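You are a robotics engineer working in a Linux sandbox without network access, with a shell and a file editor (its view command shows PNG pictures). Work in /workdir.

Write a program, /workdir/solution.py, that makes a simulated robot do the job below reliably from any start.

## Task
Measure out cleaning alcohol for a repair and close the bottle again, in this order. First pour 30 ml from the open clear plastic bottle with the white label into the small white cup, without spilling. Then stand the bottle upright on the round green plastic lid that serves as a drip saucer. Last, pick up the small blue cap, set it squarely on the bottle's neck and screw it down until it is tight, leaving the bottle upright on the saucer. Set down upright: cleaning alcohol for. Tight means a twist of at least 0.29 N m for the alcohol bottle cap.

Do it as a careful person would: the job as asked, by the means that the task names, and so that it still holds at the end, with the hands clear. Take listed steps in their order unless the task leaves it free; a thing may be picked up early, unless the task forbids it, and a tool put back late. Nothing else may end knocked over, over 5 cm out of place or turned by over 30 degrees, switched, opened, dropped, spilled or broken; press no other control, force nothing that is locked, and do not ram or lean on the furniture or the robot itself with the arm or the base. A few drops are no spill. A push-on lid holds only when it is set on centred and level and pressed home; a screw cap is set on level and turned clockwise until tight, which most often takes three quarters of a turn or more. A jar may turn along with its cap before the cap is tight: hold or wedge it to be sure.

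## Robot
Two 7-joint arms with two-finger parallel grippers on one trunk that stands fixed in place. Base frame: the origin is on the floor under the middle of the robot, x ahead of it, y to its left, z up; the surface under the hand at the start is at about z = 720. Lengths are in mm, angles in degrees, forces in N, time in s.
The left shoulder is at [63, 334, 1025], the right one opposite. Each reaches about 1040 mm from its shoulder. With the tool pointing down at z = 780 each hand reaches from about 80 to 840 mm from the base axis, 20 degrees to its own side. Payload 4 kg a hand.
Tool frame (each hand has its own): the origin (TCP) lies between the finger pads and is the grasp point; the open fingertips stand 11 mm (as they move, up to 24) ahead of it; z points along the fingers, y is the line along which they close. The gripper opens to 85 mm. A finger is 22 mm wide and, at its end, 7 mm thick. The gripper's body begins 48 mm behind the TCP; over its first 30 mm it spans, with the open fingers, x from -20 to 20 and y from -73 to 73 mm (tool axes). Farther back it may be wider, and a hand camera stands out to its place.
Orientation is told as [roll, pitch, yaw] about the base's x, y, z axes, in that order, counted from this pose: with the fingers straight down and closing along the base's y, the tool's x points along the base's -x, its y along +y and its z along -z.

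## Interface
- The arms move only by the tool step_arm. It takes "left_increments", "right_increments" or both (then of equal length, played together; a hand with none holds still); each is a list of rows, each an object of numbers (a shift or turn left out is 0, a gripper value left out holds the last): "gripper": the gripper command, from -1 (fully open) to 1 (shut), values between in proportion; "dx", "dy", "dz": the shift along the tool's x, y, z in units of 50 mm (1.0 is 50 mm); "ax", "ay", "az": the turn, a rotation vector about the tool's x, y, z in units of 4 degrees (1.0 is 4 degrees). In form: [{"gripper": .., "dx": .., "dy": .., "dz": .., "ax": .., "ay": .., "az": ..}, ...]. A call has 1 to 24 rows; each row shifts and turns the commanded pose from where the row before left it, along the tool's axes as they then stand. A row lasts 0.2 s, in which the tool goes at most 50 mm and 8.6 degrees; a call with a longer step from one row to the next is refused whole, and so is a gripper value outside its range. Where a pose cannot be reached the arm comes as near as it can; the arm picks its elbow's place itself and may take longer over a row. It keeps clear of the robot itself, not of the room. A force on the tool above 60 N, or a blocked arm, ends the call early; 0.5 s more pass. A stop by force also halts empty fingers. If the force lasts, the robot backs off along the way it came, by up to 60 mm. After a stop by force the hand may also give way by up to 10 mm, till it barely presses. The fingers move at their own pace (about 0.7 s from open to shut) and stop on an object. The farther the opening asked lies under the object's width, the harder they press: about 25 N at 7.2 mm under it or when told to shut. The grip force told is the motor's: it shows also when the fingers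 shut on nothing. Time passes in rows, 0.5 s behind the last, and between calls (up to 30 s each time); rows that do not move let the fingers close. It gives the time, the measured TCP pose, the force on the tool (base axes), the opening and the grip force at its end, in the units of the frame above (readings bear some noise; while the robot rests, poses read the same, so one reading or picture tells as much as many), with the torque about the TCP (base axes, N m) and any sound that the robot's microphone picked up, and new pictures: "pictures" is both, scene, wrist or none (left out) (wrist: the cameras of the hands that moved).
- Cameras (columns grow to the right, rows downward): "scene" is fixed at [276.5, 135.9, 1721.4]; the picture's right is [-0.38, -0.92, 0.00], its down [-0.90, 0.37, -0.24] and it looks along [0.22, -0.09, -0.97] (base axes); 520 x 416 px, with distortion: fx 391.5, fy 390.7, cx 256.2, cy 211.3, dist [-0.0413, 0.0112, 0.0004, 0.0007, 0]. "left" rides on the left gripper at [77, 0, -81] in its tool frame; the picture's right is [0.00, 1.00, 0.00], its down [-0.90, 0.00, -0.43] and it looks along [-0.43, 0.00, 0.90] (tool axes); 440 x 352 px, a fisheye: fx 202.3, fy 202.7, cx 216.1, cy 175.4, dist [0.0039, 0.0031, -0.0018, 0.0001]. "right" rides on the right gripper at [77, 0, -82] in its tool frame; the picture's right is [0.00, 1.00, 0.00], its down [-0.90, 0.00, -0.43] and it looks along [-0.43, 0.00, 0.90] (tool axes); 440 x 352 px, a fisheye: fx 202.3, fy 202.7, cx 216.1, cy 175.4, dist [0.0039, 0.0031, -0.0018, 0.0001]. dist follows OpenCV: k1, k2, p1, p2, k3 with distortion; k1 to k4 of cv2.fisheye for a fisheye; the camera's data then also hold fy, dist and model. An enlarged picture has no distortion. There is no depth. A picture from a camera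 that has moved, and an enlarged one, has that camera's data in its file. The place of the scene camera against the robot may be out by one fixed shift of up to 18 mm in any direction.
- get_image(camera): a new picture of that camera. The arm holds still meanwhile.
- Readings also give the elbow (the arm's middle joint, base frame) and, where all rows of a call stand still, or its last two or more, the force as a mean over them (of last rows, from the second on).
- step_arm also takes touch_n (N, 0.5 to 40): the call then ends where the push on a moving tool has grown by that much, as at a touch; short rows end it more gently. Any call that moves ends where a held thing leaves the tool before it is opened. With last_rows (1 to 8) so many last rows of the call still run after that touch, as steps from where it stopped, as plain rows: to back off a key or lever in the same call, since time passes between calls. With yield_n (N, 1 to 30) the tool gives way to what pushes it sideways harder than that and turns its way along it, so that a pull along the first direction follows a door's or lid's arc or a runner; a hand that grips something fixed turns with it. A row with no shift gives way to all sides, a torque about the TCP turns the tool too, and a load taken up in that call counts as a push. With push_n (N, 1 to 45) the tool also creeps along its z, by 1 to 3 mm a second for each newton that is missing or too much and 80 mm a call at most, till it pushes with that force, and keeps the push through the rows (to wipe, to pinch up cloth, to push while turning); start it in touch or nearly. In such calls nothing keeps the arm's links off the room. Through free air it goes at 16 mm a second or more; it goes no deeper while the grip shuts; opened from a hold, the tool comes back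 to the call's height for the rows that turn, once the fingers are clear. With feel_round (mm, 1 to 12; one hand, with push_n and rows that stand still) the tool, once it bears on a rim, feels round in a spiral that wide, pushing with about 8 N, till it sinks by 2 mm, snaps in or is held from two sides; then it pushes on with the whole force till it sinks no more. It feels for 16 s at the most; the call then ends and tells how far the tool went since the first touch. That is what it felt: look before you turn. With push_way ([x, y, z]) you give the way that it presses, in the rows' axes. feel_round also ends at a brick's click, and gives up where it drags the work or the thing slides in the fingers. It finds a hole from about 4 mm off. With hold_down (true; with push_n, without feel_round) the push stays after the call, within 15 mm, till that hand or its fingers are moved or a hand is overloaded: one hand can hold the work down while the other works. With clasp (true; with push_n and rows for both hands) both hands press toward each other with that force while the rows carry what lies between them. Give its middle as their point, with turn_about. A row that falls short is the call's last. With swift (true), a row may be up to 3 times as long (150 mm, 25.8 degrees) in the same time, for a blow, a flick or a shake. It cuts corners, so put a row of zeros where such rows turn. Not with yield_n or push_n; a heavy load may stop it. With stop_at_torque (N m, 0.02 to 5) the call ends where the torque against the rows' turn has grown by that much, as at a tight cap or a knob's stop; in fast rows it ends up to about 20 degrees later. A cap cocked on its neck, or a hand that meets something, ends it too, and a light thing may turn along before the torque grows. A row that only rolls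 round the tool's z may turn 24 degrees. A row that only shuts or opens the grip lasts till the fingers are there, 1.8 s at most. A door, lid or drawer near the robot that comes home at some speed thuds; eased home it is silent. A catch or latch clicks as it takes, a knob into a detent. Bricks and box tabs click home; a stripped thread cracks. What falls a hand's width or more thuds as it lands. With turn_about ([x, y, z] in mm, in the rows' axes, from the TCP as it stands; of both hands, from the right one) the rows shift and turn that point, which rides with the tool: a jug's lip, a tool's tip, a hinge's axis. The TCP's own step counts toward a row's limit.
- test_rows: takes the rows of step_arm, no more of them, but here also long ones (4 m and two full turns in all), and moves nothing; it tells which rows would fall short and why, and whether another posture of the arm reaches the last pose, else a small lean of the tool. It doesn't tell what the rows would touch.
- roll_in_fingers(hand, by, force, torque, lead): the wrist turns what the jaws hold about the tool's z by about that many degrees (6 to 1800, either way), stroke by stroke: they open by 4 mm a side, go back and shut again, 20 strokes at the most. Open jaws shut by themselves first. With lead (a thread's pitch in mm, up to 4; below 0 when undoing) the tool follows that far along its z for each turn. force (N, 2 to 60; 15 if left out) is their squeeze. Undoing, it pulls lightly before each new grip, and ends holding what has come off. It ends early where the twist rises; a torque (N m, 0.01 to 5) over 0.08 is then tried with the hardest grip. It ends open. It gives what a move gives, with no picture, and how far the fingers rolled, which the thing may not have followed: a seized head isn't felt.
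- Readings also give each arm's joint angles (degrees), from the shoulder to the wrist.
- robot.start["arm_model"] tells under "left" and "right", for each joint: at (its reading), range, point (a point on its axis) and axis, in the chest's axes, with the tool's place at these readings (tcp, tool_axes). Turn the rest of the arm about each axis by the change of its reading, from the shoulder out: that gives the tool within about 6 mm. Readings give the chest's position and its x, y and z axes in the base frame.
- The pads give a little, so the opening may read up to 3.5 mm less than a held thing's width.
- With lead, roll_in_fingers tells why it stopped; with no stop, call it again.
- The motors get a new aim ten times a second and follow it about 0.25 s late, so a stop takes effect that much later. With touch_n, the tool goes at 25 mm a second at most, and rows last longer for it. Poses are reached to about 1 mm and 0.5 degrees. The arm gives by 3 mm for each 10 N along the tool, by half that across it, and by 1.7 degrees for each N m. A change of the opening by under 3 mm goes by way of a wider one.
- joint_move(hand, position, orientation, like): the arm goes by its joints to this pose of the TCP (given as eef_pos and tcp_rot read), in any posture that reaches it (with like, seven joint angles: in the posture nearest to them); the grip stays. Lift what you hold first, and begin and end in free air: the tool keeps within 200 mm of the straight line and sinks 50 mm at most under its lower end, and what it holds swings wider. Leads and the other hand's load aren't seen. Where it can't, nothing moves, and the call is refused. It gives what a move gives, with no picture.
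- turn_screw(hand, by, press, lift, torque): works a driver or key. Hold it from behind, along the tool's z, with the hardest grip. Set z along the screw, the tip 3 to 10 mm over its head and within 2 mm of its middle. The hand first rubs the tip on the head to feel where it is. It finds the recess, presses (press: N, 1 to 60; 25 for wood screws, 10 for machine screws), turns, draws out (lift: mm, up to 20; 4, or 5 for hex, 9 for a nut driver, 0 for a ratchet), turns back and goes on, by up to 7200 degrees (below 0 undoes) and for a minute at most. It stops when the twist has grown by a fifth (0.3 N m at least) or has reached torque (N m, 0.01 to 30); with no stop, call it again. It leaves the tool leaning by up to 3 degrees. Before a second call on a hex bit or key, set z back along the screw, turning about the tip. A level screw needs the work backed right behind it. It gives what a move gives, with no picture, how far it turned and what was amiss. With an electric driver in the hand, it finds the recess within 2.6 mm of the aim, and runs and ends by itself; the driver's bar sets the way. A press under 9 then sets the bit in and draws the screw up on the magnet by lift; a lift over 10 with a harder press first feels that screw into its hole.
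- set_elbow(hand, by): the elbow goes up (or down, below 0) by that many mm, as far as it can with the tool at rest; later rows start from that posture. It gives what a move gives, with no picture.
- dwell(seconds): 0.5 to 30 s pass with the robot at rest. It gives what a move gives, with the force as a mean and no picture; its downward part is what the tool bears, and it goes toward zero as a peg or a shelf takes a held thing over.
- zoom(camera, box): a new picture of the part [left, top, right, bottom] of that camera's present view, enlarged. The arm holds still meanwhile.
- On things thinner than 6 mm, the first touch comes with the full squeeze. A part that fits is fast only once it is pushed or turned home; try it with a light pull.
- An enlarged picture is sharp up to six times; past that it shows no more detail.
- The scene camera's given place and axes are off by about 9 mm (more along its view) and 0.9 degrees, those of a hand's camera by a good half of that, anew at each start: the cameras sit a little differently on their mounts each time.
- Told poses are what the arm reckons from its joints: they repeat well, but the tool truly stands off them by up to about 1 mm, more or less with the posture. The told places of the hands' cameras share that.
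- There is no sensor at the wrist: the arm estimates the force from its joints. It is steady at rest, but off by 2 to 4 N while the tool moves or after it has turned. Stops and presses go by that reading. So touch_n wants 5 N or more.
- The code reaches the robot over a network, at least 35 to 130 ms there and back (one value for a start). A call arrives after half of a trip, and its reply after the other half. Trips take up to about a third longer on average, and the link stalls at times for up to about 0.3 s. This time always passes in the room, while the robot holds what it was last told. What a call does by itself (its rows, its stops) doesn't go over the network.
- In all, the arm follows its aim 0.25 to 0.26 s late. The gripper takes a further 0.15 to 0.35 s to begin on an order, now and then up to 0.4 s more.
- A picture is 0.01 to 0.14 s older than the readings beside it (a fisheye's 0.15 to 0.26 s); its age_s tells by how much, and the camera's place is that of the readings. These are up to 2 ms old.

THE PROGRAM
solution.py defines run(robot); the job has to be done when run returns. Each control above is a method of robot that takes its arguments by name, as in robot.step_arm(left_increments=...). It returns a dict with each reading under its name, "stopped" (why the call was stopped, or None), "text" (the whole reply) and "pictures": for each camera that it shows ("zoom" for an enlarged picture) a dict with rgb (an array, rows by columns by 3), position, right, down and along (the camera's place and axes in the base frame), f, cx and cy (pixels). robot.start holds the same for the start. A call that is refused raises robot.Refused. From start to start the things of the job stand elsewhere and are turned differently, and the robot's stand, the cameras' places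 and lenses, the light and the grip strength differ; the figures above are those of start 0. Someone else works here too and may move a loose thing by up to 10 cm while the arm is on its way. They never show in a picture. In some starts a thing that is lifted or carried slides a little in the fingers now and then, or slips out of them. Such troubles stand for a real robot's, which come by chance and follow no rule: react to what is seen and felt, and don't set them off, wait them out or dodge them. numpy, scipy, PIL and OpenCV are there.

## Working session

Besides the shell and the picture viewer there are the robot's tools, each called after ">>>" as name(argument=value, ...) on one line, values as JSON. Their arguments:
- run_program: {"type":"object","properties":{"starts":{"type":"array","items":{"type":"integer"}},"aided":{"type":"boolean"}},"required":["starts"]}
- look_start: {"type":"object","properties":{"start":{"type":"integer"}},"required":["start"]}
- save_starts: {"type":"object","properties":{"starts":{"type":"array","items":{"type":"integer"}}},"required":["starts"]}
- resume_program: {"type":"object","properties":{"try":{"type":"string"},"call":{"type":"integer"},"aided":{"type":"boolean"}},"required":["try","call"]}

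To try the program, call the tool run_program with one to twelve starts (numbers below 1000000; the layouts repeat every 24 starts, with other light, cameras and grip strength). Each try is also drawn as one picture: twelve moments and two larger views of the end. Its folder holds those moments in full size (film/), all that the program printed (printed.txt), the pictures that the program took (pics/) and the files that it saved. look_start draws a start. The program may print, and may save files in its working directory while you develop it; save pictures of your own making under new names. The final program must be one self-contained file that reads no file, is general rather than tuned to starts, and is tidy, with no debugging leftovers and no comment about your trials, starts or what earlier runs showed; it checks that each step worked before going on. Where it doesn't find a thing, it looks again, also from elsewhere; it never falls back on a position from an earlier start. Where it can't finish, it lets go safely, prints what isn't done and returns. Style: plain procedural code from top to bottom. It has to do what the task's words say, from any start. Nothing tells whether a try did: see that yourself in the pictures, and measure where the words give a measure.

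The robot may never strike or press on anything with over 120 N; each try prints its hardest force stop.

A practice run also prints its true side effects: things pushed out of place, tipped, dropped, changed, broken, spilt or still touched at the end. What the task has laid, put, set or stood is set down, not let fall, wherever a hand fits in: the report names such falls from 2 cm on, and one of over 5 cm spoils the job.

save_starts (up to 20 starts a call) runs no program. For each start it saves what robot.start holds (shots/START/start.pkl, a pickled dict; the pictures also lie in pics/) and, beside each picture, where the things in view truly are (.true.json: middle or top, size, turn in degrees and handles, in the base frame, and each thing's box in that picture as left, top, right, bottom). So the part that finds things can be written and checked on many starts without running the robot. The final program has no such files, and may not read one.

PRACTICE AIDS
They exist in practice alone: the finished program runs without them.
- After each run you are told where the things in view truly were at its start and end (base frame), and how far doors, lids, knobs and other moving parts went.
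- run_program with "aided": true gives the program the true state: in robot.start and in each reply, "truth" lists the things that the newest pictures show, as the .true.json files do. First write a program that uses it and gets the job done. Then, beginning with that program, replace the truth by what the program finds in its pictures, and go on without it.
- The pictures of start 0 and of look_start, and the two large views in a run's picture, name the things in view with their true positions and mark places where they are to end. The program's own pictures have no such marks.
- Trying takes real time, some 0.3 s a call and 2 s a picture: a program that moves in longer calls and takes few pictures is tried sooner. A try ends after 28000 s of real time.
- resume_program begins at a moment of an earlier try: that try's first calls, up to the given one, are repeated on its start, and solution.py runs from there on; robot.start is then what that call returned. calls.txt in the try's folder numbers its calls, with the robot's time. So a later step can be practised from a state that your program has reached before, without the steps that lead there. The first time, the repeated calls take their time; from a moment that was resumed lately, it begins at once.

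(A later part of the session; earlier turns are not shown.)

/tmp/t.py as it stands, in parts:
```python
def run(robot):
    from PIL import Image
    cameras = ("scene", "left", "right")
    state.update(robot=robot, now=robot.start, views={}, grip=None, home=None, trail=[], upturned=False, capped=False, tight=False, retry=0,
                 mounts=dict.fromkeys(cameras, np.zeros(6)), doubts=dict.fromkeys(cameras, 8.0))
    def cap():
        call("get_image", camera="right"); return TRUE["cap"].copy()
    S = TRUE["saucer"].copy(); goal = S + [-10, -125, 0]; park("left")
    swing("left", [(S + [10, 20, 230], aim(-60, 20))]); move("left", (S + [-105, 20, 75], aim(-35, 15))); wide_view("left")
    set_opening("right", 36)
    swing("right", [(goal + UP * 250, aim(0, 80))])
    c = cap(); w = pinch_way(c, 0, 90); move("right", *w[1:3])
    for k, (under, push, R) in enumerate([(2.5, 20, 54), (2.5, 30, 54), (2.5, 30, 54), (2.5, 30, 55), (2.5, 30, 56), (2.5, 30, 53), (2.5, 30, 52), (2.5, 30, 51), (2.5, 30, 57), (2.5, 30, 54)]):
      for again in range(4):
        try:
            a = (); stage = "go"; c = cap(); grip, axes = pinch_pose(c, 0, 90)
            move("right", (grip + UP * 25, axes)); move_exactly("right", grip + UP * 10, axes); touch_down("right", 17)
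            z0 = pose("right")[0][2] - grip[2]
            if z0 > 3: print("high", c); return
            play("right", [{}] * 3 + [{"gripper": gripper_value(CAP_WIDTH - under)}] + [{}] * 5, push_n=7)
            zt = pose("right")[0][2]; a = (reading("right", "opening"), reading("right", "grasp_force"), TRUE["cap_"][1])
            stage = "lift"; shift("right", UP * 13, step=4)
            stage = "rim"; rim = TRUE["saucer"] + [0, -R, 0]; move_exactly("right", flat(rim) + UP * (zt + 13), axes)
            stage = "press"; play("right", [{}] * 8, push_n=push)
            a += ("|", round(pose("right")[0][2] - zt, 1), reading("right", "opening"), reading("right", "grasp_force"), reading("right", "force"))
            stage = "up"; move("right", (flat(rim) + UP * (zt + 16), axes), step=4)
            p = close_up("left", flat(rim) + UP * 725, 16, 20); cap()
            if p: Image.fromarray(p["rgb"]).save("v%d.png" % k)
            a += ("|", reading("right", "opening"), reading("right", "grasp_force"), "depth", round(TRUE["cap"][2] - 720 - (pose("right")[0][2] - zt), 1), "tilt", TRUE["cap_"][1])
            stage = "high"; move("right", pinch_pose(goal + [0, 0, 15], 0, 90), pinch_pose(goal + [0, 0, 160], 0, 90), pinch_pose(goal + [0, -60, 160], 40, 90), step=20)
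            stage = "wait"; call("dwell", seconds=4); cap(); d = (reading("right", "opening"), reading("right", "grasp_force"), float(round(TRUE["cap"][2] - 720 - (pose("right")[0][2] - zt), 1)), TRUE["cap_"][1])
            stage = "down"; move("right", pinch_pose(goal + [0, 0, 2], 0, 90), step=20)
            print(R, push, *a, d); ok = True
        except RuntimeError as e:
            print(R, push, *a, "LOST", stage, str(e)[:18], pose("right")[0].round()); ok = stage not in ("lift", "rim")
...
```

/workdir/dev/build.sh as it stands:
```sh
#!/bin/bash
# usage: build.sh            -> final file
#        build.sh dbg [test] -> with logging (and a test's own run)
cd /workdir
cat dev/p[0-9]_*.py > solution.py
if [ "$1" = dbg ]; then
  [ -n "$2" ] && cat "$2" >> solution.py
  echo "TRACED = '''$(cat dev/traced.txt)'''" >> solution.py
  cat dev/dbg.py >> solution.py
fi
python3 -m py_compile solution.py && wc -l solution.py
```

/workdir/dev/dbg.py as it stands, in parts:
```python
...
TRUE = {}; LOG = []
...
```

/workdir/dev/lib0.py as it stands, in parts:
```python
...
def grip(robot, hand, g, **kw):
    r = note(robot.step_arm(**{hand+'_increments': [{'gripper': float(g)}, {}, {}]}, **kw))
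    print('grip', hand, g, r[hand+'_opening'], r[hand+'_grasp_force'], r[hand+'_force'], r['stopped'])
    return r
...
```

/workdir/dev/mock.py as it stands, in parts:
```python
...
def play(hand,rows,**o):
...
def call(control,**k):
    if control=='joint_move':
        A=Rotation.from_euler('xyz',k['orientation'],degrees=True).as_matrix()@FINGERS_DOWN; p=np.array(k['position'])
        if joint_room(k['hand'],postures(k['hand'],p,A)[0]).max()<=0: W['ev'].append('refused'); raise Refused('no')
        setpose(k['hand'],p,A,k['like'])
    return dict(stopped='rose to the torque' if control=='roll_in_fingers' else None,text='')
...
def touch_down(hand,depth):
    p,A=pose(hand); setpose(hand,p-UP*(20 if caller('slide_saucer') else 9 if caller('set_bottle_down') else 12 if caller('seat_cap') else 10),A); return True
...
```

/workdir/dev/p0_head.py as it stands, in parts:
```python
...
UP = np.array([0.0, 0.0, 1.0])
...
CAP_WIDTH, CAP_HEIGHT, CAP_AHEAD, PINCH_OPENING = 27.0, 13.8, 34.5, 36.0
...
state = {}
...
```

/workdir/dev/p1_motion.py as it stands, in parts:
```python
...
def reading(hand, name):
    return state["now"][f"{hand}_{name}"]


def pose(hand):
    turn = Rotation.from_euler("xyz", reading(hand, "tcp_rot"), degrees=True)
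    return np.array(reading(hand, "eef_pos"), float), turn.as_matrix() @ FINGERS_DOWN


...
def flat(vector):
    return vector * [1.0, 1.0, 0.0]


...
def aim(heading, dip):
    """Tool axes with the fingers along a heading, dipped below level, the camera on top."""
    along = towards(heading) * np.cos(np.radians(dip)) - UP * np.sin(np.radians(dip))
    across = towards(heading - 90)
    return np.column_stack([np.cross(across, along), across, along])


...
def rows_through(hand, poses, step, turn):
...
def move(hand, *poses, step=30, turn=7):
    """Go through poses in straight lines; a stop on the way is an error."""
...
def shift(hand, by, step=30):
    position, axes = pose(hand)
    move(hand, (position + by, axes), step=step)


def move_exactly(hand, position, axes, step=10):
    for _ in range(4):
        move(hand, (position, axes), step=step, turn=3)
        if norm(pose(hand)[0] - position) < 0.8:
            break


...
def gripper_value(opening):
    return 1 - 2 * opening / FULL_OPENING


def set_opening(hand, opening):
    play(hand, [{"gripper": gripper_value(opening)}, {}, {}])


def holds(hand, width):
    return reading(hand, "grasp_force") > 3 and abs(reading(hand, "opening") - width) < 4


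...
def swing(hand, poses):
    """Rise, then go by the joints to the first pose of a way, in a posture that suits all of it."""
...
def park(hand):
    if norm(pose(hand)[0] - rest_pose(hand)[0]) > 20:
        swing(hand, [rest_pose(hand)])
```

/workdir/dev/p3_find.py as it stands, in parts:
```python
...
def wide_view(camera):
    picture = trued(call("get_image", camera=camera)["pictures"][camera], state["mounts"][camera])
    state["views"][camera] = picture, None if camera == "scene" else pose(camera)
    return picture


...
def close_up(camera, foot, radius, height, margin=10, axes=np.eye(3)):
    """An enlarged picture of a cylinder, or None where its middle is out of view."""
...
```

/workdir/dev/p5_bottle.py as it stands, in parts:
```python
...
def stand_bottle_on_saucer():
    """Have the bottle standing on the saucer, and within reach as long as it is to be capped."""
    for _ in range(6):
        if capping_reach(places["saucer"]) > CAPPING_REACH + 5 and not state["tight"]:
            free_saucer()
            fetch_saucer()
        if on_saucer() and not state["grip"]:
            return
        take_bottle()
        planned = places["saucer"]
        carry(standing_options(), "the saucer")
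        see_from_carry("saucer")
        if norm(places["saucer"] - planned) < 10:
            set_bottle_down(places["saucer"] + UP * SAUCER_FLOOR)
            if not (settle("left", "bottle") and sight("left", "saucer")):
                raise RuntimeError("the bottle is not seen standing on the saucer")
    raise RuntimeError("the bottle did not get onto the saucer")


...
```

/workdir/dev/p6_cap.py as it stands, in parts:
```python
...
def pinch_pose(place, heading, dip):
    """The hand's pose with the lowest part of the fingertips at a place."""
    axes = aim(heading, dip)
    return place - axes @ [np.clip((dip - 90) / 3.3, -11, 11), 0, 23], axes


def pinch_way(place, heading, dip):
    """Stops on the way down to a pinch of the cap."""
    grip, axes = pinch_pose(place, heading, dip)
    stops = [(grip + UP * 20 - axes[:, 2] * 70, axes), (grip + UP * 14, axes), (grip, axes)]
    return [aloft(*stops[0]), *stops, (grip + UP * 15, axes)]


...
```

>>> run_program(starts=[14,3], aided=true)

```text
start 14: the program ran to its end; ended at 113 s after 94 calls; force stops 0; side effects: dish was pushed out of place; dish is still touched; picture: runs/034_start14/film.png
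truly, at the start (base frame, mm): cleaning alcohol bottle middle [633.0, 124.0, 777.0], turned 179.0 degrees; parts washing cup middle [311.0, 220.0, 745.0], turned -8.0 degrees; green plastic lid middle [560.0, -45.0, 724.0], turned -88.0 degrees; alcohol bottle cap middle [500.0, -134.0, 721.0], turned 90.0 degrees; glass fuse middle [450.0, -284.0, 723.0], turned 100.0 degrees; blackened fuse middle [500.0, -284.0, 723.0], turned 100.0 degrees
truly, at the end (base frame, mm): cleaning alcohol bottle middle [633.0, 124.0, 777.0], turned 179.0 degrees; parts washing cup middle [311.0, 220.0, 745.0], turned -8.0 degrees; green plastic lid middle [553.0, -100.0, 725.0], turned -88.0 degrees; alcohol bottle cap middle [550.0, -170.0, 721.0], turned 90.0 degrees; blackened fuse middle [500.0, -284.0, 723.0], turned 100.0 degrees; glass fuse middle [450.0, -284.0, 723.0], turned 100.0 degrees; dusting brush middle [498.0, -465.0, 724.0], turned 10.0 degrees; spares drawer middle [406.0, 170.0, 556.0], slid to 0.0 (shut 0.0, open 280.0); grey 9 V battery middle [528.0, -550.0, 728.0], turned -180.0 degrees; blue 9 V battery middle [528.0, -590.0, 728.0], turned -180.0 degrees
truly, parts that move: spares drawer slides from 0 (shut) to 280 (open) mm: 0 at the start, 0 to 0 on the way, 0 at the end; tool drawer slides from 0 (shut) to 280 (open) mm: 0 at the start, 0 to 0 on the way, 0 at the end
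54 20 27.2 10.8 1 LOST lift stopped in row 4 ( [ 499. -134.  751.]
54 20 27.7 11.4 1 | 6.7 27.7 15.2 [0.2, 0.9, 18.2] | 27.7 11.5 depth 2.6 tilt 2 (27.7, 11.6, 1.9, 2)
54 30 27.2 8.3 3 | 2.0 27.2 10.5 [-6.4, -2.8, 28.7] | 27.2 10.4 depth 6.2 tilt 1 (27.2, 9.9, 5.9, 1)
high [ 550. -170.  720.]

start 3: the program ran to its end; ended at 31 s after 17 calls; force stops 0; side effects: alcohol is still touched; picture: runs/034_start3/film.png
truly, at the start (base frame, mm): cleaning alcohol bottle middle [405.0, -212.0, 777.0], turned -64.0 degrees; parts washing cup middle [552.0, 176.0, 745.0], turned -50.0 degrees; green plastic lid middle [602.0, 36.0, 724.0], turned -139.0 degrees; blackened fuse middle [455.0, -350.0, 723.0], turned 100.0 degrees; dusting brush middle [498.0, -465.0, 724.0], turned 10.0 degrees; glass fuse middle [405.0, -350.0, 723.0], turned 100.0 degrees; grey 9 V battery middle [528.0, -550.0, 728.0], turned -180.0 degrees; blue 9 V battery middle [528.0, -590.0, 728.0], turned -180.0 degrees; alcohol bottle cap middle [455.0, -200.0, 721.0], turned 90.0 degrees; sorting tray middle [380.0, -590.0, 731.0], turned 90.0 degrees
truly, at the end (base frame, mm): cleaning alcohol bottle middle [405.0, -212.0, 777.0], turned -64.0 degrees; parts washing cup middle [552.0, 176.0, 745.0], turned -50.0 degrees; green plastic lid middle [602.0, 36.0, 724.0], turned -139.0 degrees; alcohol bottle cap middle [455.0, -200.0, 721.0], turned 90.0 degrees; blackened fuse middle [455.0, -350.0, 723.0], turned 100.0 degrees; glass fuse middle [405.0, -350.0, 723.0], turned 100.0 degrees; dusting brush middle [498.0, -465.0, 724.0], turned 10.0 degrees; tool drawer middle [406.0, -390.0, 556.0], slid to 0.0 (shut 0.0, open 280.0); spares drawer middle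 [406.0, 170.0, 556.0], slid to 0.0 (shut 0.0, open 280.0); grey 9 V battery middle [528.0, -550.0, 728.0], turned -180.0 degrees; blue 9 V battery middle [528.0, -590.0, 728.0], turned -180.0 degrees; sorting tray middle [380.0, -590.0, 731.0], turned 90.0 degrees
truly, parts that move: spares drawer slides from 0 (shut) to 280 (open) mm: 0 at the start, 0 to 0 on the way, 0 at the end; tool drawer slides from 0 (shut) to 280 (open) mm: 0 at the start, 0 to 0 on the way, 0 at the end
high [ 455. -200.  720.]
```

```bash
cd /workdir; python3 -c "
from PIL import Image
import glob
f=sorted(glob.glob('runs/034_start14/v*.png')); I=[Image.open(x) for x in f]; W=Image.new('RGB',(sum(i.width for i in I),max(i.height for i in I))); x=0
for i in I: W.paste(i,(x,0)); x+=i.width
W.save('/tmp/m.png')"
python3 - <<'E'
s=open('/tmp/t.py').read()
s=s.replace('''    swing("left", [(S + [10, 20, 230], aim(-60, 20))]); move("left", (S + [-105, 20, 75], aim(-35, 15))); wide_view("left")\n''','')
s=s.replace('''p = close_up("left", flat(rim) + UP * 725, 16, 20); cap()''','p = None; cap()')
s=s.replace('''move("right", (flat(rim) + UP * (zt + 16), axes), step=4)''','''move_exactly("right", flat(rim) + UP * (zt + 16), axes, step=4)''')
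s=s.replace('[(2.5, 20, 54), (2.5, 30, 54), (2.5, 30, 54), (2.5, 30, 55), (2.5, 30, 56), (2.5, 30, 53), (2.5, 30, 52), (2.5, 30, 51), (2.5, 30, 57), (2.5, 30, 54)]','[(2, 35, 54), (2, 35, 55), (2, 35, 53), (2, 35, 56), (2, 35, 52), (2, 35, 57), (2, 35, 51), (2, 35, 58), (2, 35, 50)]')
open('/tmp/t.py','w').write(s)
E
dev/build.sh dbg /tmp/t.py
```

```text
1595 solution.py
```

View /tmp/m.png

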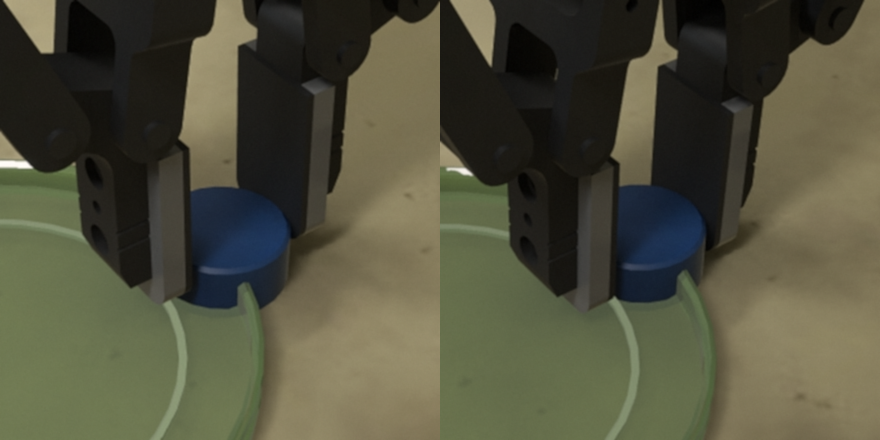

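>>> run_program(starts=[14,21], aided=true)

```text
start 14: the program ran to its end; ended at 491 s after 480 calls; force stops 0; side effects: none; picture: runs/035_start14/film.png
truly, at the start (base frame, mm): cleaning alcohol bottle middle [633.0, 124.0, 777.0], turned 179.0 degrees; parts washing cup middle [311.0, 220.0, 745.0], turned -8.0 degrees; green plastic lid middle [560.0, -45.0, 724.0], turned -88.0 degrees; alcohol bottle cap middle [500.0, -134.0, 721.0], turned 90.0 degrees; glass fuse middle [450.0, -284.0, 723.0], turned 100.0 degrees; blackened fuse middle [500.0, -284.0, 723.0], turned 100.0 degrees
truly, at the end (base frame, mm): cleaning alcohol bottle middle [633.0, 124.0, 777.0], turned 179.0 degrees; parts washing cup middle [311.0, 220.0, 745.0], turned -8.0 degrees; green plastic lid middle [535.0, -58.0, 724.0], turned -90.0 degrees; alcohol bottle cap middle [549.0, -170.0, 721.0], turned 91.0 degrees; blackened fuse middle [500.0, -284.0, 723.0], turned 100.0 degrees; glass fuse middle [450.0, -284.0, 723.0], turned 100.0 degrees; dusting brush middle [498.0, -465.0, 724.0], turned 10.0 degrees; grey 9 V battery middle [528.0, -550.0, 728.0], turned -180.0 degrees; blue 9 V battery middle [528.0, -590.0, 728.0], turned -180.0 degrees
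truly, parts that move: tool drawer slides from 0 (shut) to 280 (open) mm: 0 at the start, 0 to 0 on the way, 0 at the end; spares drawer slides from 0 (shut) to 280 (open) mm: 0 at the start, 0 to 0 on the way, 0 at the end
54 35 27.7 11.5 0 LOST lift stopped in row 4 ( [ 500. -134.  747.]
54 35 27.7 10.5 0 LOST lift stopped in row 3 ( [ 500. -135.  747.]
54 35 27.2 11.3 2 LOST lift stopped in row 4 ( [ 499. -136.  750.]
54 35 27.2 6.9 0 LOST lift stopped in row 4 ( [ 498. -136.  749.]
55 35 27.2 11.3 2 LOST lift stopped in row 4 ( [ 498. -136.  747.]
55 35 27.2 6.5 0 LOST lift stopped in row 4 ( [ 498. -139.  748.]
55 35 27.2 8.6 1 LOST lift stopped in row 4 ( [ 497. -138.  748.]
55 35 27.7 8.9 2 LOST lift stopped in row 4 ( [ 495. -140.  748.]
53 35 27.2 10.6 0 LOST lift stopped in row 4 ( [ 496. -140.  750.]
53 35 27.2 11.2 0 LOST lift stopped in row 4 ( [ 495. -142.  747.]
53 35 27.7 11.5 1 | 1.7 28.3 11.9 [-6.8, -3.2, 33.8] | 27.2 8.6 depth 6.5 tilt 3 (27.2, 7.9, 3.3, 6)
56 35 27.2 7.0 1 LOST lift stopped in row 4 ( [ 548. -170.  750.]
56 35 27.7 11.6 2 | 1.7 27.7 11.4 [-7.3, -4.4, 36.5] | 27.7 11.4 depth 6.1 tilt 0 (27.7, 11.0, 6.3, 0)
52 35 27.2 8.2 1 LOST lift stopped in row 4 ( [ 547. -170.  748.]
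52 35 27.7 10.0 1 LOST lift stopped in row 4 ( [ 548. -169.  750.]
52 35 27.2 8.2 0 LOST lift stopped in row 4 ( [ 548. -172.  749.]
52 35 27.7 9.9 2 LOST lift stopped in row 4 ( [ 546. -174.  747.]
57 35 27.7 10.3 0 LOST lift stopped in row 4 ( [ 545. -176.  750.]
57 35 27.7 10.2 0 | 1.9 27.7 9.2 [-7.3, -4.4, 33.9] | 27.7 9.1 depth 7.0 tilt 1 (27.7, 9.6, 6.9, 0)
51 35 27.7 11.9 1 | 1.2 28.3 14.4 [-7.5, -3.7, 35.0] | 27.2 10.6 depth 6.3 tilt 5 (27.2, 10.7, 5.9, 5)
58 35 27.2 10.6 0 LOST lift stopped in row 4 ( [ 549. -171.  748.]
58 35 27.7 11.3 0 LOST lift stopped in row 4 ( [ 548. -173.  748.]
58 35 27.2 4.7 1 LOST lift stopped in row 4 ( [ 547. -174.  749.]
58 35 27.7 7.6 1 LOST lift stopped in row 4 ( [ 545. -175.  749.]
50 35 27.2 10.5 1 LOST lift stopped in row 4 ( [ 544. -176.  748.]
50 35 27.7 10.0 0 | 1.8 28.0 10.9 [-8.1, -4.3, 35.0] | 27.2 7.8 depth 5.0 tilt 4 (27.2, 7.7, 4.5, 6)
[-25. -13.   0.]

start 21: the program ran to its end; ended at 396 s after 365 calls; force stops 0; side effects: dish was pushed out of place; picture: runs/035_start21/film.png
truly, at the start (base frame, mm): cleaning alcohol bottle middle [341.0, 205.0, 777.0], turned -148.0 degrees; parts washing cup middle [502.0, 219.0, 745.0], turned -137.0 degrees; green plastic lid middle [571.0, 79.0, 724.0], turned 155.0 degrees; alcohol bottle cap middle [450.0, -150.0, 721.0], turned 90.0 degrees; blackened fuse middle [450.0, -300.0, 723.0], turned 100.0 degrees; glass fuse middle [400.0, -300.0, 723.0], turned 100.0 degrees
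truly, at the end (base frame, mm): cleaning alcohol bottle middle [341.0, 205.0, 777.0], turned -148.0 degrees; parts washing cup middle [502.0, 219.0, 745.0], turned -137.0 degrees; green plastic lid middle [525.0, 39.0, 724.0], turned 154.0 degrees; alcohol bottle cap middle [559.0, -46.0, 721.0], turned 91.0 degrees; blackened fuse middle [450.0, -300.0, 723.0], turned 100.0 degrees; glass fuse middle [400.0, -300.0, 723.0], turned 100.0 degrees; dusting brush middle [498.0, -415.0, 724.0], turned 10.0 degrees; spares drawer middle [406.0, 220.0, 556.0], slid to 0.0 (shut 0.0, open 280.0); tool drawer middle [406.0, -340.0, 556.0], slid to 0.0 (shut 0.0, open 280.0)
truly, parts that move: tool drawer slides from 0 (shut) to 280 (open) mm: 0 at the start, 0 to 0 on the way, 0 at the end; spares drawer slides from 0 (shut) to 280 (open) mm: 0 at the start, 0 to 0 on the way, 0 at the end
54 35 27.6 5.0 1 | 1.0 30.4 12.9 [-8.6, -5.4, 33.9] | 27.3 5.5 depth 6.6 tilt 1 (27.3, 6.1, 7.2, 1)
55 35 27.6 7.0 0 | 1.1 28.9 10.6 [-8.0, -5.7, 33.8] | 27.6 7.4 depth 7.3 tilt 1 (27.6, 7.4, 7.4, 0)
53 35 27.3 6.9 0 LOST lift stopped in row 4 ( [559. -48. 747.]
53 35 27.3 5.4 1 LOST lift stopped in row 4 ( [559. -48. 749.]
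53 35 27.6 6.6 1 | 1.3 29.9 12.5 [-9.4, -5.9, 34.2] | 27.3 6.3 depth 6.7 tilt 2 (27.3, 6.0, 6.3, 1)
56 35 27.6 6.4 1 | 1.3 29.9 13.0 [-9.0, -5.5, 35.0] | 27.6 6.4 depth 6.3 tilt 1 (27.6, 6.0, 6.8, 1)
52 35 27.6 7.4 0 | 0.9 29.6 12.4 [-7.9, -6.9, 31.0] | 27.3 6.9 depth 5.6 tilt 4 (27.3, 7.0, 6.5, 4)
57 35 27.6 5.0 0 | 1.2 29.6 12.6 [-9.2, -5.7, 35.0] | 27.6 8.1 depth 6.4 tilt 2 (27.6, 8.1, 6.1, 2)
51 35 27.3 7.3 1 LOST lift stopped in row 4 ( [557. -48. 748.]
51 35 27.3 7.4 0 LOST lift stopped in row 4 ( [557. -50. 750.]
51 35 27.6 8.0 2 | 1.4 29.1 11.9 [-6.6, -5.6, 34.1] | 27.3 7.0 depth 7.2 tilt 1 (27.3, 6.8, 6.1, 2)
58 35 27.3 7.7 0 | 1.6 29.6 14.3 [-7.8, -5.9, 35.4] | 29.6 13.5 depth -0.4 tilt 22 (29.6, 14.2, -0.4, 22)
50 35 27.6 8.1 1 | 1.3 29.9 12.9 [-8.6, -6.2, 35.0] | 27.3 6.9 depth 5.8 tilt 4 (27.3, 6.7, 5.4, 4)
[-46. -40.   0.]
```

```bash
cd /workdir; cat > /tmp/t.py <<'E'


def run(robot):
    cameras = ("scene", "left", "right")
    state.update(robot=robot, now=robot.start, views={}, grip=None, home=None, trail=[], upturned=False, capped=False, tight=False, retry=0,
                 mounts=dict.fromkeys(cameras, np.zeros(6)), doubts=dict.fromkeys(cameras, 8.0))
    def cap():
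        call("get_image", camera="right"); return TRUE["cap"].copy()
    park("left"); set_opening("right", 36)
    swing("right", [(np.array([500., -130, 950]), aim(0, 80))])
    c = cap(); w = pinch_way(c, 0, 90); move("right", *w[1:3])
    V = [dict(), dict(push=0), dict(push=20), dict(under=27), dict(under=1), dict(slow=1), dict(dip=80), dict(dip=65), dict(dip=45), dict(dip=65, under=27), dict(dip=65, push=20)]
    R = {i: [] for i in range(len(V))}
    for rep in range(5):
      for i, v in enumerate(V):
        push, under, dip = v.get("push", 7), v.get("under", 2.5), v.get("dip", 90)
        try:
            a = "?"; c = cap(); grip, axes = pinch_pose(c, rep * 7 - 10, dip)
            move("right", (grip + UP * 20, axes), (grip + UP * 6, axes)); touch_down("right", 12)
            if pose("right")[0][2] - grip[2] > 2.5: a = "high"; raise RuntimeError
            rows = [{}] * 3 + [{"gripper": gripper_value(CAP_WIDTH - under)}] + [{}] * 5
            if push: play("right", rows, push_n=push, push_way=(-UP @ axes).tolist())
            else: shift("right", UP * (reading("right", "force")[2] * 0.3 + 1.0)); play("right", rows)
            a = "%.1f" % reading("right", "opening")
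            if v.get("slow"): shift("right", UP * 5, step=0.4)
            shift("right", UP * (13 + push * 0.3), step=4); p, A = pose("right")
            move("right", (p + [0, -40, 0], A), (p, A), (p - UP * 11, A), step=12)
            R[i].append(("+" if holds("right", 27) or abs(reading("right", "opening") - 27.4) < 0.6 else "0") + a)
        except RuntimeError as e:
            R[i].append("-" + a)
        play("right", [{"gripper": gripper_value(36)}, {}, {}] + rows_through("right", [(flat(pose("right")[0]) + UP * 775, axes)], 20, 5))
    for i, v in enumerate(V): print(v, *R[i])
    print(TRUE["cap_"])
E
dev/build.sh dbg /tmp/t.py
```

```text
1589 solution.py
```

>>> run_program(starts=[14,11], aided=true)

```text
start 14: the program ran to its end; ended at 702 s after 594 calls; force stops 0; side effects: none; picture: runs/036_start14/film.png
truly, at the start (base frame, mm): cleaning alcohol bottle middle [633.0, 124.0, 777.0], turned 179.0 degrees; parts washing cup middle [311.0, 220.0, 745.0], turned -8.0 degrees; green plastic lid middle [560.0, -45.0, 724.0], turned -88.0 degrees; alcohol bottle cap middle [500.0, -134.0, 721.0], turned 90.0 degrees; glass fuse middle [450.0, -284.0, 723.0], turned 100.0 degrees; blackened fuse middle [500.0, -284.0, 723.0], turned 100.0 degrees
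truly, at the end (base frame, mm): cleaning alcohol bottle middle [633.0, 124.0, 777.0], turned 179.0 degrees; parts washing cup middle [311.0, 220.0, 745.0], turned -8.0 degrees; green plastic lid middle [560.0, -45.0, 724.0], turned -88.0 degrees; alcohol bottle cap middle [501.0, -176.0, 721.0], turned 87.0 degrees; blackened fuse middle [500.0, -284.0, 723.0], turned 100.0 degrees; glass fuse middle [450.0, -284.0, 723.0], turned 100.0 degrees; dusting brush middle [498.0, -465.0, 724.0], turned 10.0 degrees; tool drawer middle [406.0, -390.0, 556.0], slid to 0.0 (shut 0.0, open 280.0); grey 9 V battery middle [528.0, -550.0, 728.0], turned -180.0 degrees; blue 9 V battery middle [528.0, -590.0, 728.0], turned -180.0 degrees; spares drawer middle [406.0, 170.0, 556.0], slid to 0.0 (shut 0.0, open 280.0); sorting tray middle [380.0, -590.0, 731.0], turned 90.0 degrees
truly, parts that move: tool drawer slides from 0 (shut) to 280 (open) mm: 0 at the start, 0 to 0 on the way, 0 at the end; spares drawer slides from 0 (shut) to 280 (open) mm: 0 at the start, 0 to 0 on the way, 0 at the end
{} +28.0 -27.7 +28.0 +28.0 +27.7
{'push': 0} +27.7 -26.3 -28.0 +28.0 +27.7
{'push': 20} +27.7 -27.7 -28.0 +28.0 027.7
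{'under': 27} +27.7 -27.2 +28.0 -28.0 +27.7
{'under': 1} +27.7 +27.7 +28.0 +27.7 +27.7
{'slow': 1} -27.7 +27.7 +28.0 +27.7 +27.7
{'dip': 80} -26.3 +26.9 -26.9 +27.2 +27.2
{'dip': 65} +27.7 +27.2 -27.2 -27.2 -27.7
{'dip': 45} +27.7 +27.2 +27.7 +27.7 -27.7
{'dip': 65, 'under': 27} +27.2 +26.9 -26.9 -26.3 -24.9
{'dip': 65, 'push': 20} +27.7 027.2 -27.2 -27.7 -27.2
(87.0, 0)

start 11: the program ran to its end; ended at 703 s after 605 calls; force stops 0; side effects: none; picture: runs/036_start11/film.png
truly, at the start (base frame, mm): cleaning alcohol bottle middle [527.0, 172.0, 777.0], turned -117.0 degrees; parts washing cup middle [529.0, 371.0, 745.0], turned 24.0 degrees; green plastic lid middle [833.0, 223.0, 724.0], turned -102.0 degrees; alcohol bottle cap middle [686.0, -100.0, 721.0], turned 90.0 degrees; glass fuse middle [636.0, -250.0, 723.0], turned 100.0 degrees; blackened fuse middle [686.0, -250.0, 723.0], turned 100.0 degrees; dusting brush middle [498.0, -365.0, 724.0], turned 10.0 degrees
truly, at the end (base frame, mm): cleaning alcohol bottle middle [527.0, 172.0, 777.0], turned -117.0 degrees; parts washing cup middle [529.0, 371.0, 745.0], turned 24.0 degrees; green plastic lid middle [833.0, 223.0, 724.0], turned -102.0 degrees; alcohol bottle cap middle [667.0, -204.0, 721.0], turned 86.0 degrees; blackened fuse middle [686.0, -250.0, 723.0], turned 100.0 degrees; glass fuse middle [636.0, -250.0, 723.0], turned 100.0 degrees; dusting brush middle [498.0, -365.0, 724.0], turned 10.0 degrees; grey 9 V battery middle [528.0, -450.0, 728.0], turned -180.0 degrees; blue 9 V battery middle [528.0, -490.0, 728.0], turned -180.0 degrees; tool drawer middle [406.0, -290.0, 556.0], slid to 0.0 (shut 0.0, open 280.0); sorting tray middle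 [380.0, -490.0, 731.0], turned 90.0 degrees
truly, parts that move: tool drawer slides from 0 (shut) to 280 (open) mm: 0 at the start, 0 to 0 on the way, 0 at the end
{} +27.9 +27.5 -26.5 -27.5 -27.5
{'push': 0} +27.5 +27.5 024.1 +27.9 -27.2
{'push': 20} +27.5 +27.5 +27.5 +27.9 +27.5
{'under': 27} -27.5 +27.5 -0.0 +27.5 -27.5
{'under': 1} +27.5 +27.5 +27.5 +27.5 +27.9
{'slow': 1} -27.5 +27.5 +27.5 +27.5 +27.5
{'dip': 80} -25.8 -27.2 +27.2 -27.2 +27.2
{'dip': 65} +27.2 +27.2 +27.2 -27.2 +27.2
{'dip': 45} +27.9 +27.9 +27.2 +27.9 +27.2
{'dip': 65, 'under': 27} -1.4 -26.9 +27.2 -26.9 -25.8
{'dip': 65, 'push': 20} +27.2 +27.5 +27.2 -27.2 +27.2
(86.0, 0)
```

```bash
cd /workdir; python3 - <<'E'
import re
s=open('/tmp/t.py').read()
s=re.sub(r'V = \[.*\]\n','V = [dict(under=1), dict(under=0.5), dict(under=0), dict(under=1, push=18), dict(under=0.5, push=18, slow=1), dict(under=1, slow=1), dict(dip=45, under=1), dict(dip=30, under=1), dict(dip=30)]\n',s)
s=s.replace('range(5)','range(6)').replace('rep * 7 - 10','[0, 20, 0, 5, 20, -8][rep]')
s=s.replace('''R[i].append(("+" if holds("right", 27) or abs(reading("right", "opening") - 27.4) < 0.6 else "0") + a)''','''R[i].append("+%s/%.1f" % (a, reading("right", "grasp_force")))''')
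s=s.replace('(p + [0, -40, 0], A), (p, A), (p - UP * 11, A)','(p + [0, -40, 0], A), (p + flat(c0 - c), A), (p + flat(c0 - c) - UP * 11, A)').replace('c = cap(); w =','c = c0 = cap(); w =')
open('/tmp/t.py','w').write(s)
E
dev/build.sh dbg /tmp/t.py
```

```text
1589 solution.py
```

>>> run_program(starts=[14,2,22,0], aided=true)

```text
start 14: the program ran to its end; ended at 689 s after 570 calls; force stops 0; side effects: none; picture: runs/037_start14/film.png
truly, at the start (base frame, mm): cleaning alcohol bottle middle [633.0, 124.0, 777.0], turned 179.0 degrees; parts washing cup middle [311.0, 220.0, 745.0], turned -8.0 degrees; green plastic lid middle [560.0, -45.0, 724.0], turned -88.0 degrees; alcohol bottle cap middle [500.0, -134.0, 721.0], turned 90.0 degrees; glass fuse middle [450.0, -284.0, 723.0], turned 100.0 degrees; blackened fuse middle [500.0, -284.0, 723.0], turned 100.0 degrees
truly, at the end (base frame, mm): cleaning alcohol bottle middle [633.0, 124.0, 777.0], turned 179.0 degrees; parts washing cup middle [311.0, 220.0, 745.0], turned -8.0 degrees; green plastic lid middle [560.0, -45.0, 724.0], turned -88.0 degrees; alcohol bottle cap middle [499.0, -134.0, 721.0], turned 82.0 degrees; blackened fuse middle [500.0, -284.0, 723.0], turned 100.0 degrees; glass fuse middle [450.0, -284.0, 723.0], turned 100.0 degrees; dusting brush middle [498.0, -465.0, 724.0], turned 10.0 degrees; tool drawer middle [406.0, -390.0, 556.0], slid to 0.0 (shut 0.0, open 280.0); spares drawer middle [406.0, 170.0, 556.0], slid to 0.0 (shut 0.0, open 280.0); grey 9 V battery middle [528.0, -550.0, 728.0], turned -180.0 degrees
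truly, parts that move: tool drawer slides from 0 (shut) to 280 (open) mm: 0 at the start, 0 to 0 on the way, 0 at the end; spares drawer slides from 0 (shut) to 280 (open) mm: 0 at the start, 0 to 0 on the way, 0 at the end
{'under': 1} +27.2/0.8 +28.0/5.9 +27.7/4.1 +27.7/4.9 +28.0/5.8 -27.7
{'under': 0.5} +27.7/3.7 +28.0/4.6 -27.7 +27.7/3.9 +28.0/3.2 +27.7/3.5
{'under': 0} +27.7/0.4 +28.0/0.4 +27.7/2.6 +27.7/3.6 +28.0/3.2 +27.7/1.0
{'under': 1, 'push': 18} +27.2/4.7 +27.7/4.5 +27.7/6.2 -27.7 +28.0/5.3 -27.7
{'under': 0.5, 'push': 18, 'slow': 1} +27.7/2.7 +27.7/3.4 +27.7/3.9 -27.7 +28.0/2.7 +29.7/1.7
{'under': 1, 'slow': 1} -27.2 -27.7 +27.2/4.7 -27.7 +28.0/6.3 -27.2
{'dip': 45, 'under': 1} +27.7/4.1 +27.2/3.5 +27.7/4.1 +27.2/3.3 +27.7/4.0 +27.7/3.5
{'dip': 30, 'under': 1} +27.7/4.6 -? +27.2/3.0 +27.2/3.7 -? +27.2/3.2
{'dip': 30} +27.7/11.8 -? +27.7/7.7 +27.2/8.2 -? +27.7/12.6
(82.0, 0)

start 2: the program ran to its end; ended at 803 s after 620 calls; force stops 0; side effects: none; picture: runs/037_start2/film.png
truly, at the start (base frame, mm): cleaning alcohol bottle middle [488.0, 195.0, 777.0], turned 130.0 degrees; parts washing cup middle [649.0, 183.0, 745.0], turned 58.0 degrees; green plastic lid middle [926.0, 74.0, 724.0], turned 48.0 degrees; glass fuse middle [550.0, -193.0, 723.0], turned 100.0 degrees; alcohol bottle cap middle [600.0, -43.0, 721.0], turned 90.0 degrees; blackened fuse middle [600.0, -193.0, 723.0], turned 100.0 degrees; dusting brush middle [598.0, -365.0, 724.0], turned 10.0 degrees
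truly, at the end (base frame, mm): cleaning alcohol bottle middle [488.0, 195.0, 777.0], turned 130.0 degrees; parts washing cup middle [649.0, 183.0, 745.0], turned 58.0 degrees; green plastic lid middle [926.0, 74.0, 724.0], turned 48.0 degrees; alcohol bottle cap middle [600.0, -42.0, 721.0], turned 107.0 degrees; blackened fuse middle [600.0, -193.0, 723.0], turned 100.0 degrees; glass fuse middle [550.0, -193.0, 723.0], turned 100.0 degrees; dusting brush middle [598.0, -365.0, 724.0], turned 10.0 degrees; tool drawer middle [506.0, -290.0, 556.0], slid to 0.0 (shut 0.0, open 280.0); spares drawer middle [506.0, 270.0, 556.0], slid to 0.0 (shut 0.0, open 280.0); grey 9 V battery middle [628.0, -450.0, 728.0], turned -180.0 degrees
truly, parts that move: tool drawer slides from 0 (shut) to 280 (open) mm: 0 at the start, 0 to 0 on the way, 0 at the end; spares drawer slides from 0 (shut) to 280 (open) mm: 0 at the start, 0 to 0 on the way, 0 at the end
{'under': 1} +27.2/2.3 +28.0/3.4 -27.6 +27.6/1.9 +28.0/4.3 +28.0/3.2
{'under': 0.5} +27.6/1.7 +28.0/2.4 +27.6/2.4 +27.6/2.3 +28.0/2.9 +27.6/2.7
{'under': 0} +27.6/1.8 +28.0/2.2 +27.6/2.3 +27.6/0.3 +28.0/2.8 +28.0/2.1
{'under': 1, 'push': 18} +27.6/3.4 +28.0/3.2 +27.6/4.0 +28.0/4.5 +28.0/5.1 +27.6/4.3
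{'under': 0.5, 'push': 18, 'slow': 1} +28.8/1.2 +28.4/2.1 -28.4 +28.0/3.0 +28.0/2.2 +27.6/4.1
{'under': 1, 'slow': 1} +27.6/2.1 -27.6 +27.6/2.4 +27.6/1.9 -28.0 -27.6
{'dip': 45, 'under': 1} +27.6/2.6 +27.2/3.3 +27.2/1.6 -27.2 +27.6/2.4 +27.2/2.9
{'dip': 30, 'under': 1} +27.6/2.4 +27.2/2.7 +27.2/2.6 +27.2/2.5 +27.6/2.2 +27.2/3.0
{'dip': 30} +27.2/7.0 +27.2/6.6 +27.6/7.2 -27.2 +27.6/6.9 +27.2/6.8
(107.0, 0)

start 22: the program ran to its end; ended at 768 s after 616 calls; force stops 0; side effects: none; picture: runs/037_start22/film.png
truly, at the start (base frame, mm): cleaning alcohol bottle middle [642.0, 168.0, 777.0], turned -27.0 degrees; parts washing cup middle [543.0, 280.0, 745.0], turned -114.0 degrees; green plastic lid middle [861.0, 19.0, 724.0], turned -7.0 degrees; dusting brush middle [548.0, -365.0, 724.0], turned 10.0 degrees; alcohol bottle cap middle [723.0, -100.0, 721.0], turned 90.0 degrees
truly, at the end (base frame, mm): cleaning alcohol bottle middle [642.0, 168.0, 777.0], turned -27.0 degrees; parts washing cup middle [543.0, 280.0, 745.0], turned -114.0 degrees; green plastic lid middle [861.0, 19.0, 724.0], turned -7.0 degrees; alcohol bottle cap middle [722.0, -99.0, 721.0], turned 85.0 degrees; blackened fuse middle [723.0, -250.0, 723.0], turned 100.0 degrees; glass fuse middle [673.0, -250.0, 723.0], turned 100.0 degrees; dusting brush middle [548.0, -365.0, 724.0], turned 10.0 degrees; grey 9 V battery middle [578.0, -450.0, 728.0], turned -180.0 degrees; tool drawer middle [456.0, -290.0, 556.0], slid to 0.0 (shut 0.0, open 280.0); blue 9 V battery middle [578.0, -490.0, 728.0], turned -180.0 degrees
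truly, parts that move: tool drawer slides from 0 (shut) to 280 (open) mm: 0 at the start, 0 to 0 on the way, 0 at the end
{'under': 1} +27.2/4.0 +27.6/5.7 +26.4/0.1 -27.2 +28.0/6.2 +27.6/5.0
{'under': 0.5} +27.2/4.0 +27.6/4.4 +27.6/1.5 +27.6/1.1 +28.0/4.4 -27.6
{'under': 0} +37.2/0.9 +27.6/1.2 +27.6/5.6 -27.2 +28.0/2.1 +27.6/3.6
{'under': 1, 'push': 18} +27.6/4.6 +27.6/8.0 -27.6 +27.6/4.8 +28.0/5.4 +27.6/4.9
{'under': 0.5, 'push': 18, 'slow': 1} +27.6/3.0 +27.6/4.5 +27.6/2.0 +27.6/3.9 +28.0/2.5 +27.6/3.1
{'under': 1, 'slow': 1} +27.6/3.9 +27.6/4.7 +27.2/5.5 +27.6/4.1 -28.0 +27.6/3.6
{'dip': 45, 'under': 1} +27.6/4.3 +27.2/3.2 +27.6/4.6 +27.6/4.2 +27.6/3.7 +27.6/5.6
{'dip': 30, 'under': 1} +27.2/3.4 +27.2/4.3 +27.2/4.3 +27.2/3.3 +27.6/4.3 +27.6/3.7
{'dip': 30} +27.6/10.1 +27.2/8.9 +27.2/11.0 +27.6/11.8 +27.6/10.6 +27.6/12.8
(85.0, 0)

start 0: the program ran to its end; ended at 734 s after 616 calls; force stops 0; side effects: none; picture: runs/037_start0/film.png
truly, at the start (base frame, mm): cleaning alcohol bottle middle [400.0, 193.0, 777.0], turned 6.0 degrees; parts washing cup middle [651.0, 241.0, 745.0], turned -153.0 degrees; green plastic lid middle [748.0, 26.0, 724.0], turned 176.0 degrees; alcohol bottle cap middle [550.0, -105.0, 721.0], turned 90.0 degrees; blackened fuse middle [550.0, -255.0, 723.0], turned 100.0 degrees; glass fuse middle [500.0, -255.0, 723.0], turned 100.0 degrees; dusting brush middle [548.0, -415.0, 724.0], turned 10.0 degrees
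truly, at the end (base frame, mm): cleaning alcohol bottle middle [400.0, 193.0, 777.0], turned 6.0 degrees; parts washing cup middle [651.0, 241.0, 745.0], turned -153.0 degrees; green plastic lid middle [748.0, 26.0, 724.0], turned 176.0 degrees; alcohol bottle cap middle [550.0, -106.0, 721.0], turned 99.0 degrees; blackened fuse middle [550.0, -255.0, 723.0], turned 100.0 degrees; glass fuse middle [500.0, -255.0, 723.0], turned 100.0 degrees; dusting brush middle [548.0, -415.0, 724.0], turned 10.0 degrees; tool drawer middle [456.0, -340.0, 556.0], slid to 0.0 (shut 0.0, open 280.0); spares drawer middle [456.0, 220.0, 556.0], slid to 0.0 (shut 0.0, open 280.0); grey 9 V battery middle [578.0, -500.0, 728.0], turned -180.0 degrees; blue 9 V battery middle [578.0, -540.0, 728.0], turned -180.0 degrees
truly, parts that move: tool drawer slides from 0 (shut) to 280 (open) mm: 0 at the start, 0 to 0 on the way, 0 at the end; spares drawer slides from 0 (shut) to 280 (open) mm: 0 at the start, 0 to 0 on the way, 0 at the end
{'under': 1} +27.2/2.8 +27.6/3.6 +27.6/3.8 -27.6 +27.9/2.9 +27.9/5.9
{'under': 0.5} +27.6/2.0 +27.6/2.7 +27.6/1.7 -27.6 +27.9/2.7 +27.9/3.1
{'under': 0} +27.6/0.1 +27.6/1.7 +27.9/1.1 +27.6/3.3 +27.9/2.1 +27.9/1.8
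{'under': 1, 'push': 18} -27.6 +27.6/3.1 +27.6/4.6 +27.6/4.9 +27.9/4.0 +27.9/4.6
{'under': 0.5, 'push': 18, 'slow': 1} +27.9/2.8 -27.6 -27.9 +27.6/3.8 +27.9/3.2 +28.9/3.6
{'under': 1, 'slow': 1} +27.2/4.0 +27.6/3.2 -27.6 +27.6/2.7 +27.9/4.6 +27.9/5.8
{'dip': 45, 'under': 1} +27.2/2.0 +27.2/3.3 +27.2/2.7 +27.2/3.0 +27.9/3.9 +27.6/2.6
{'dip': 30, 'under': 1} +27.6/2.4 +27.2/2.9 +27.2/1.7 +27.2/2.6 +27.9/4.9 +27.6/3.9
{'dip': 30} +27.2/6.5 -27.6 +27.2/6.3 -26.8 +27.6/7.1 +27.6/9.8
(99.0, 0)
```

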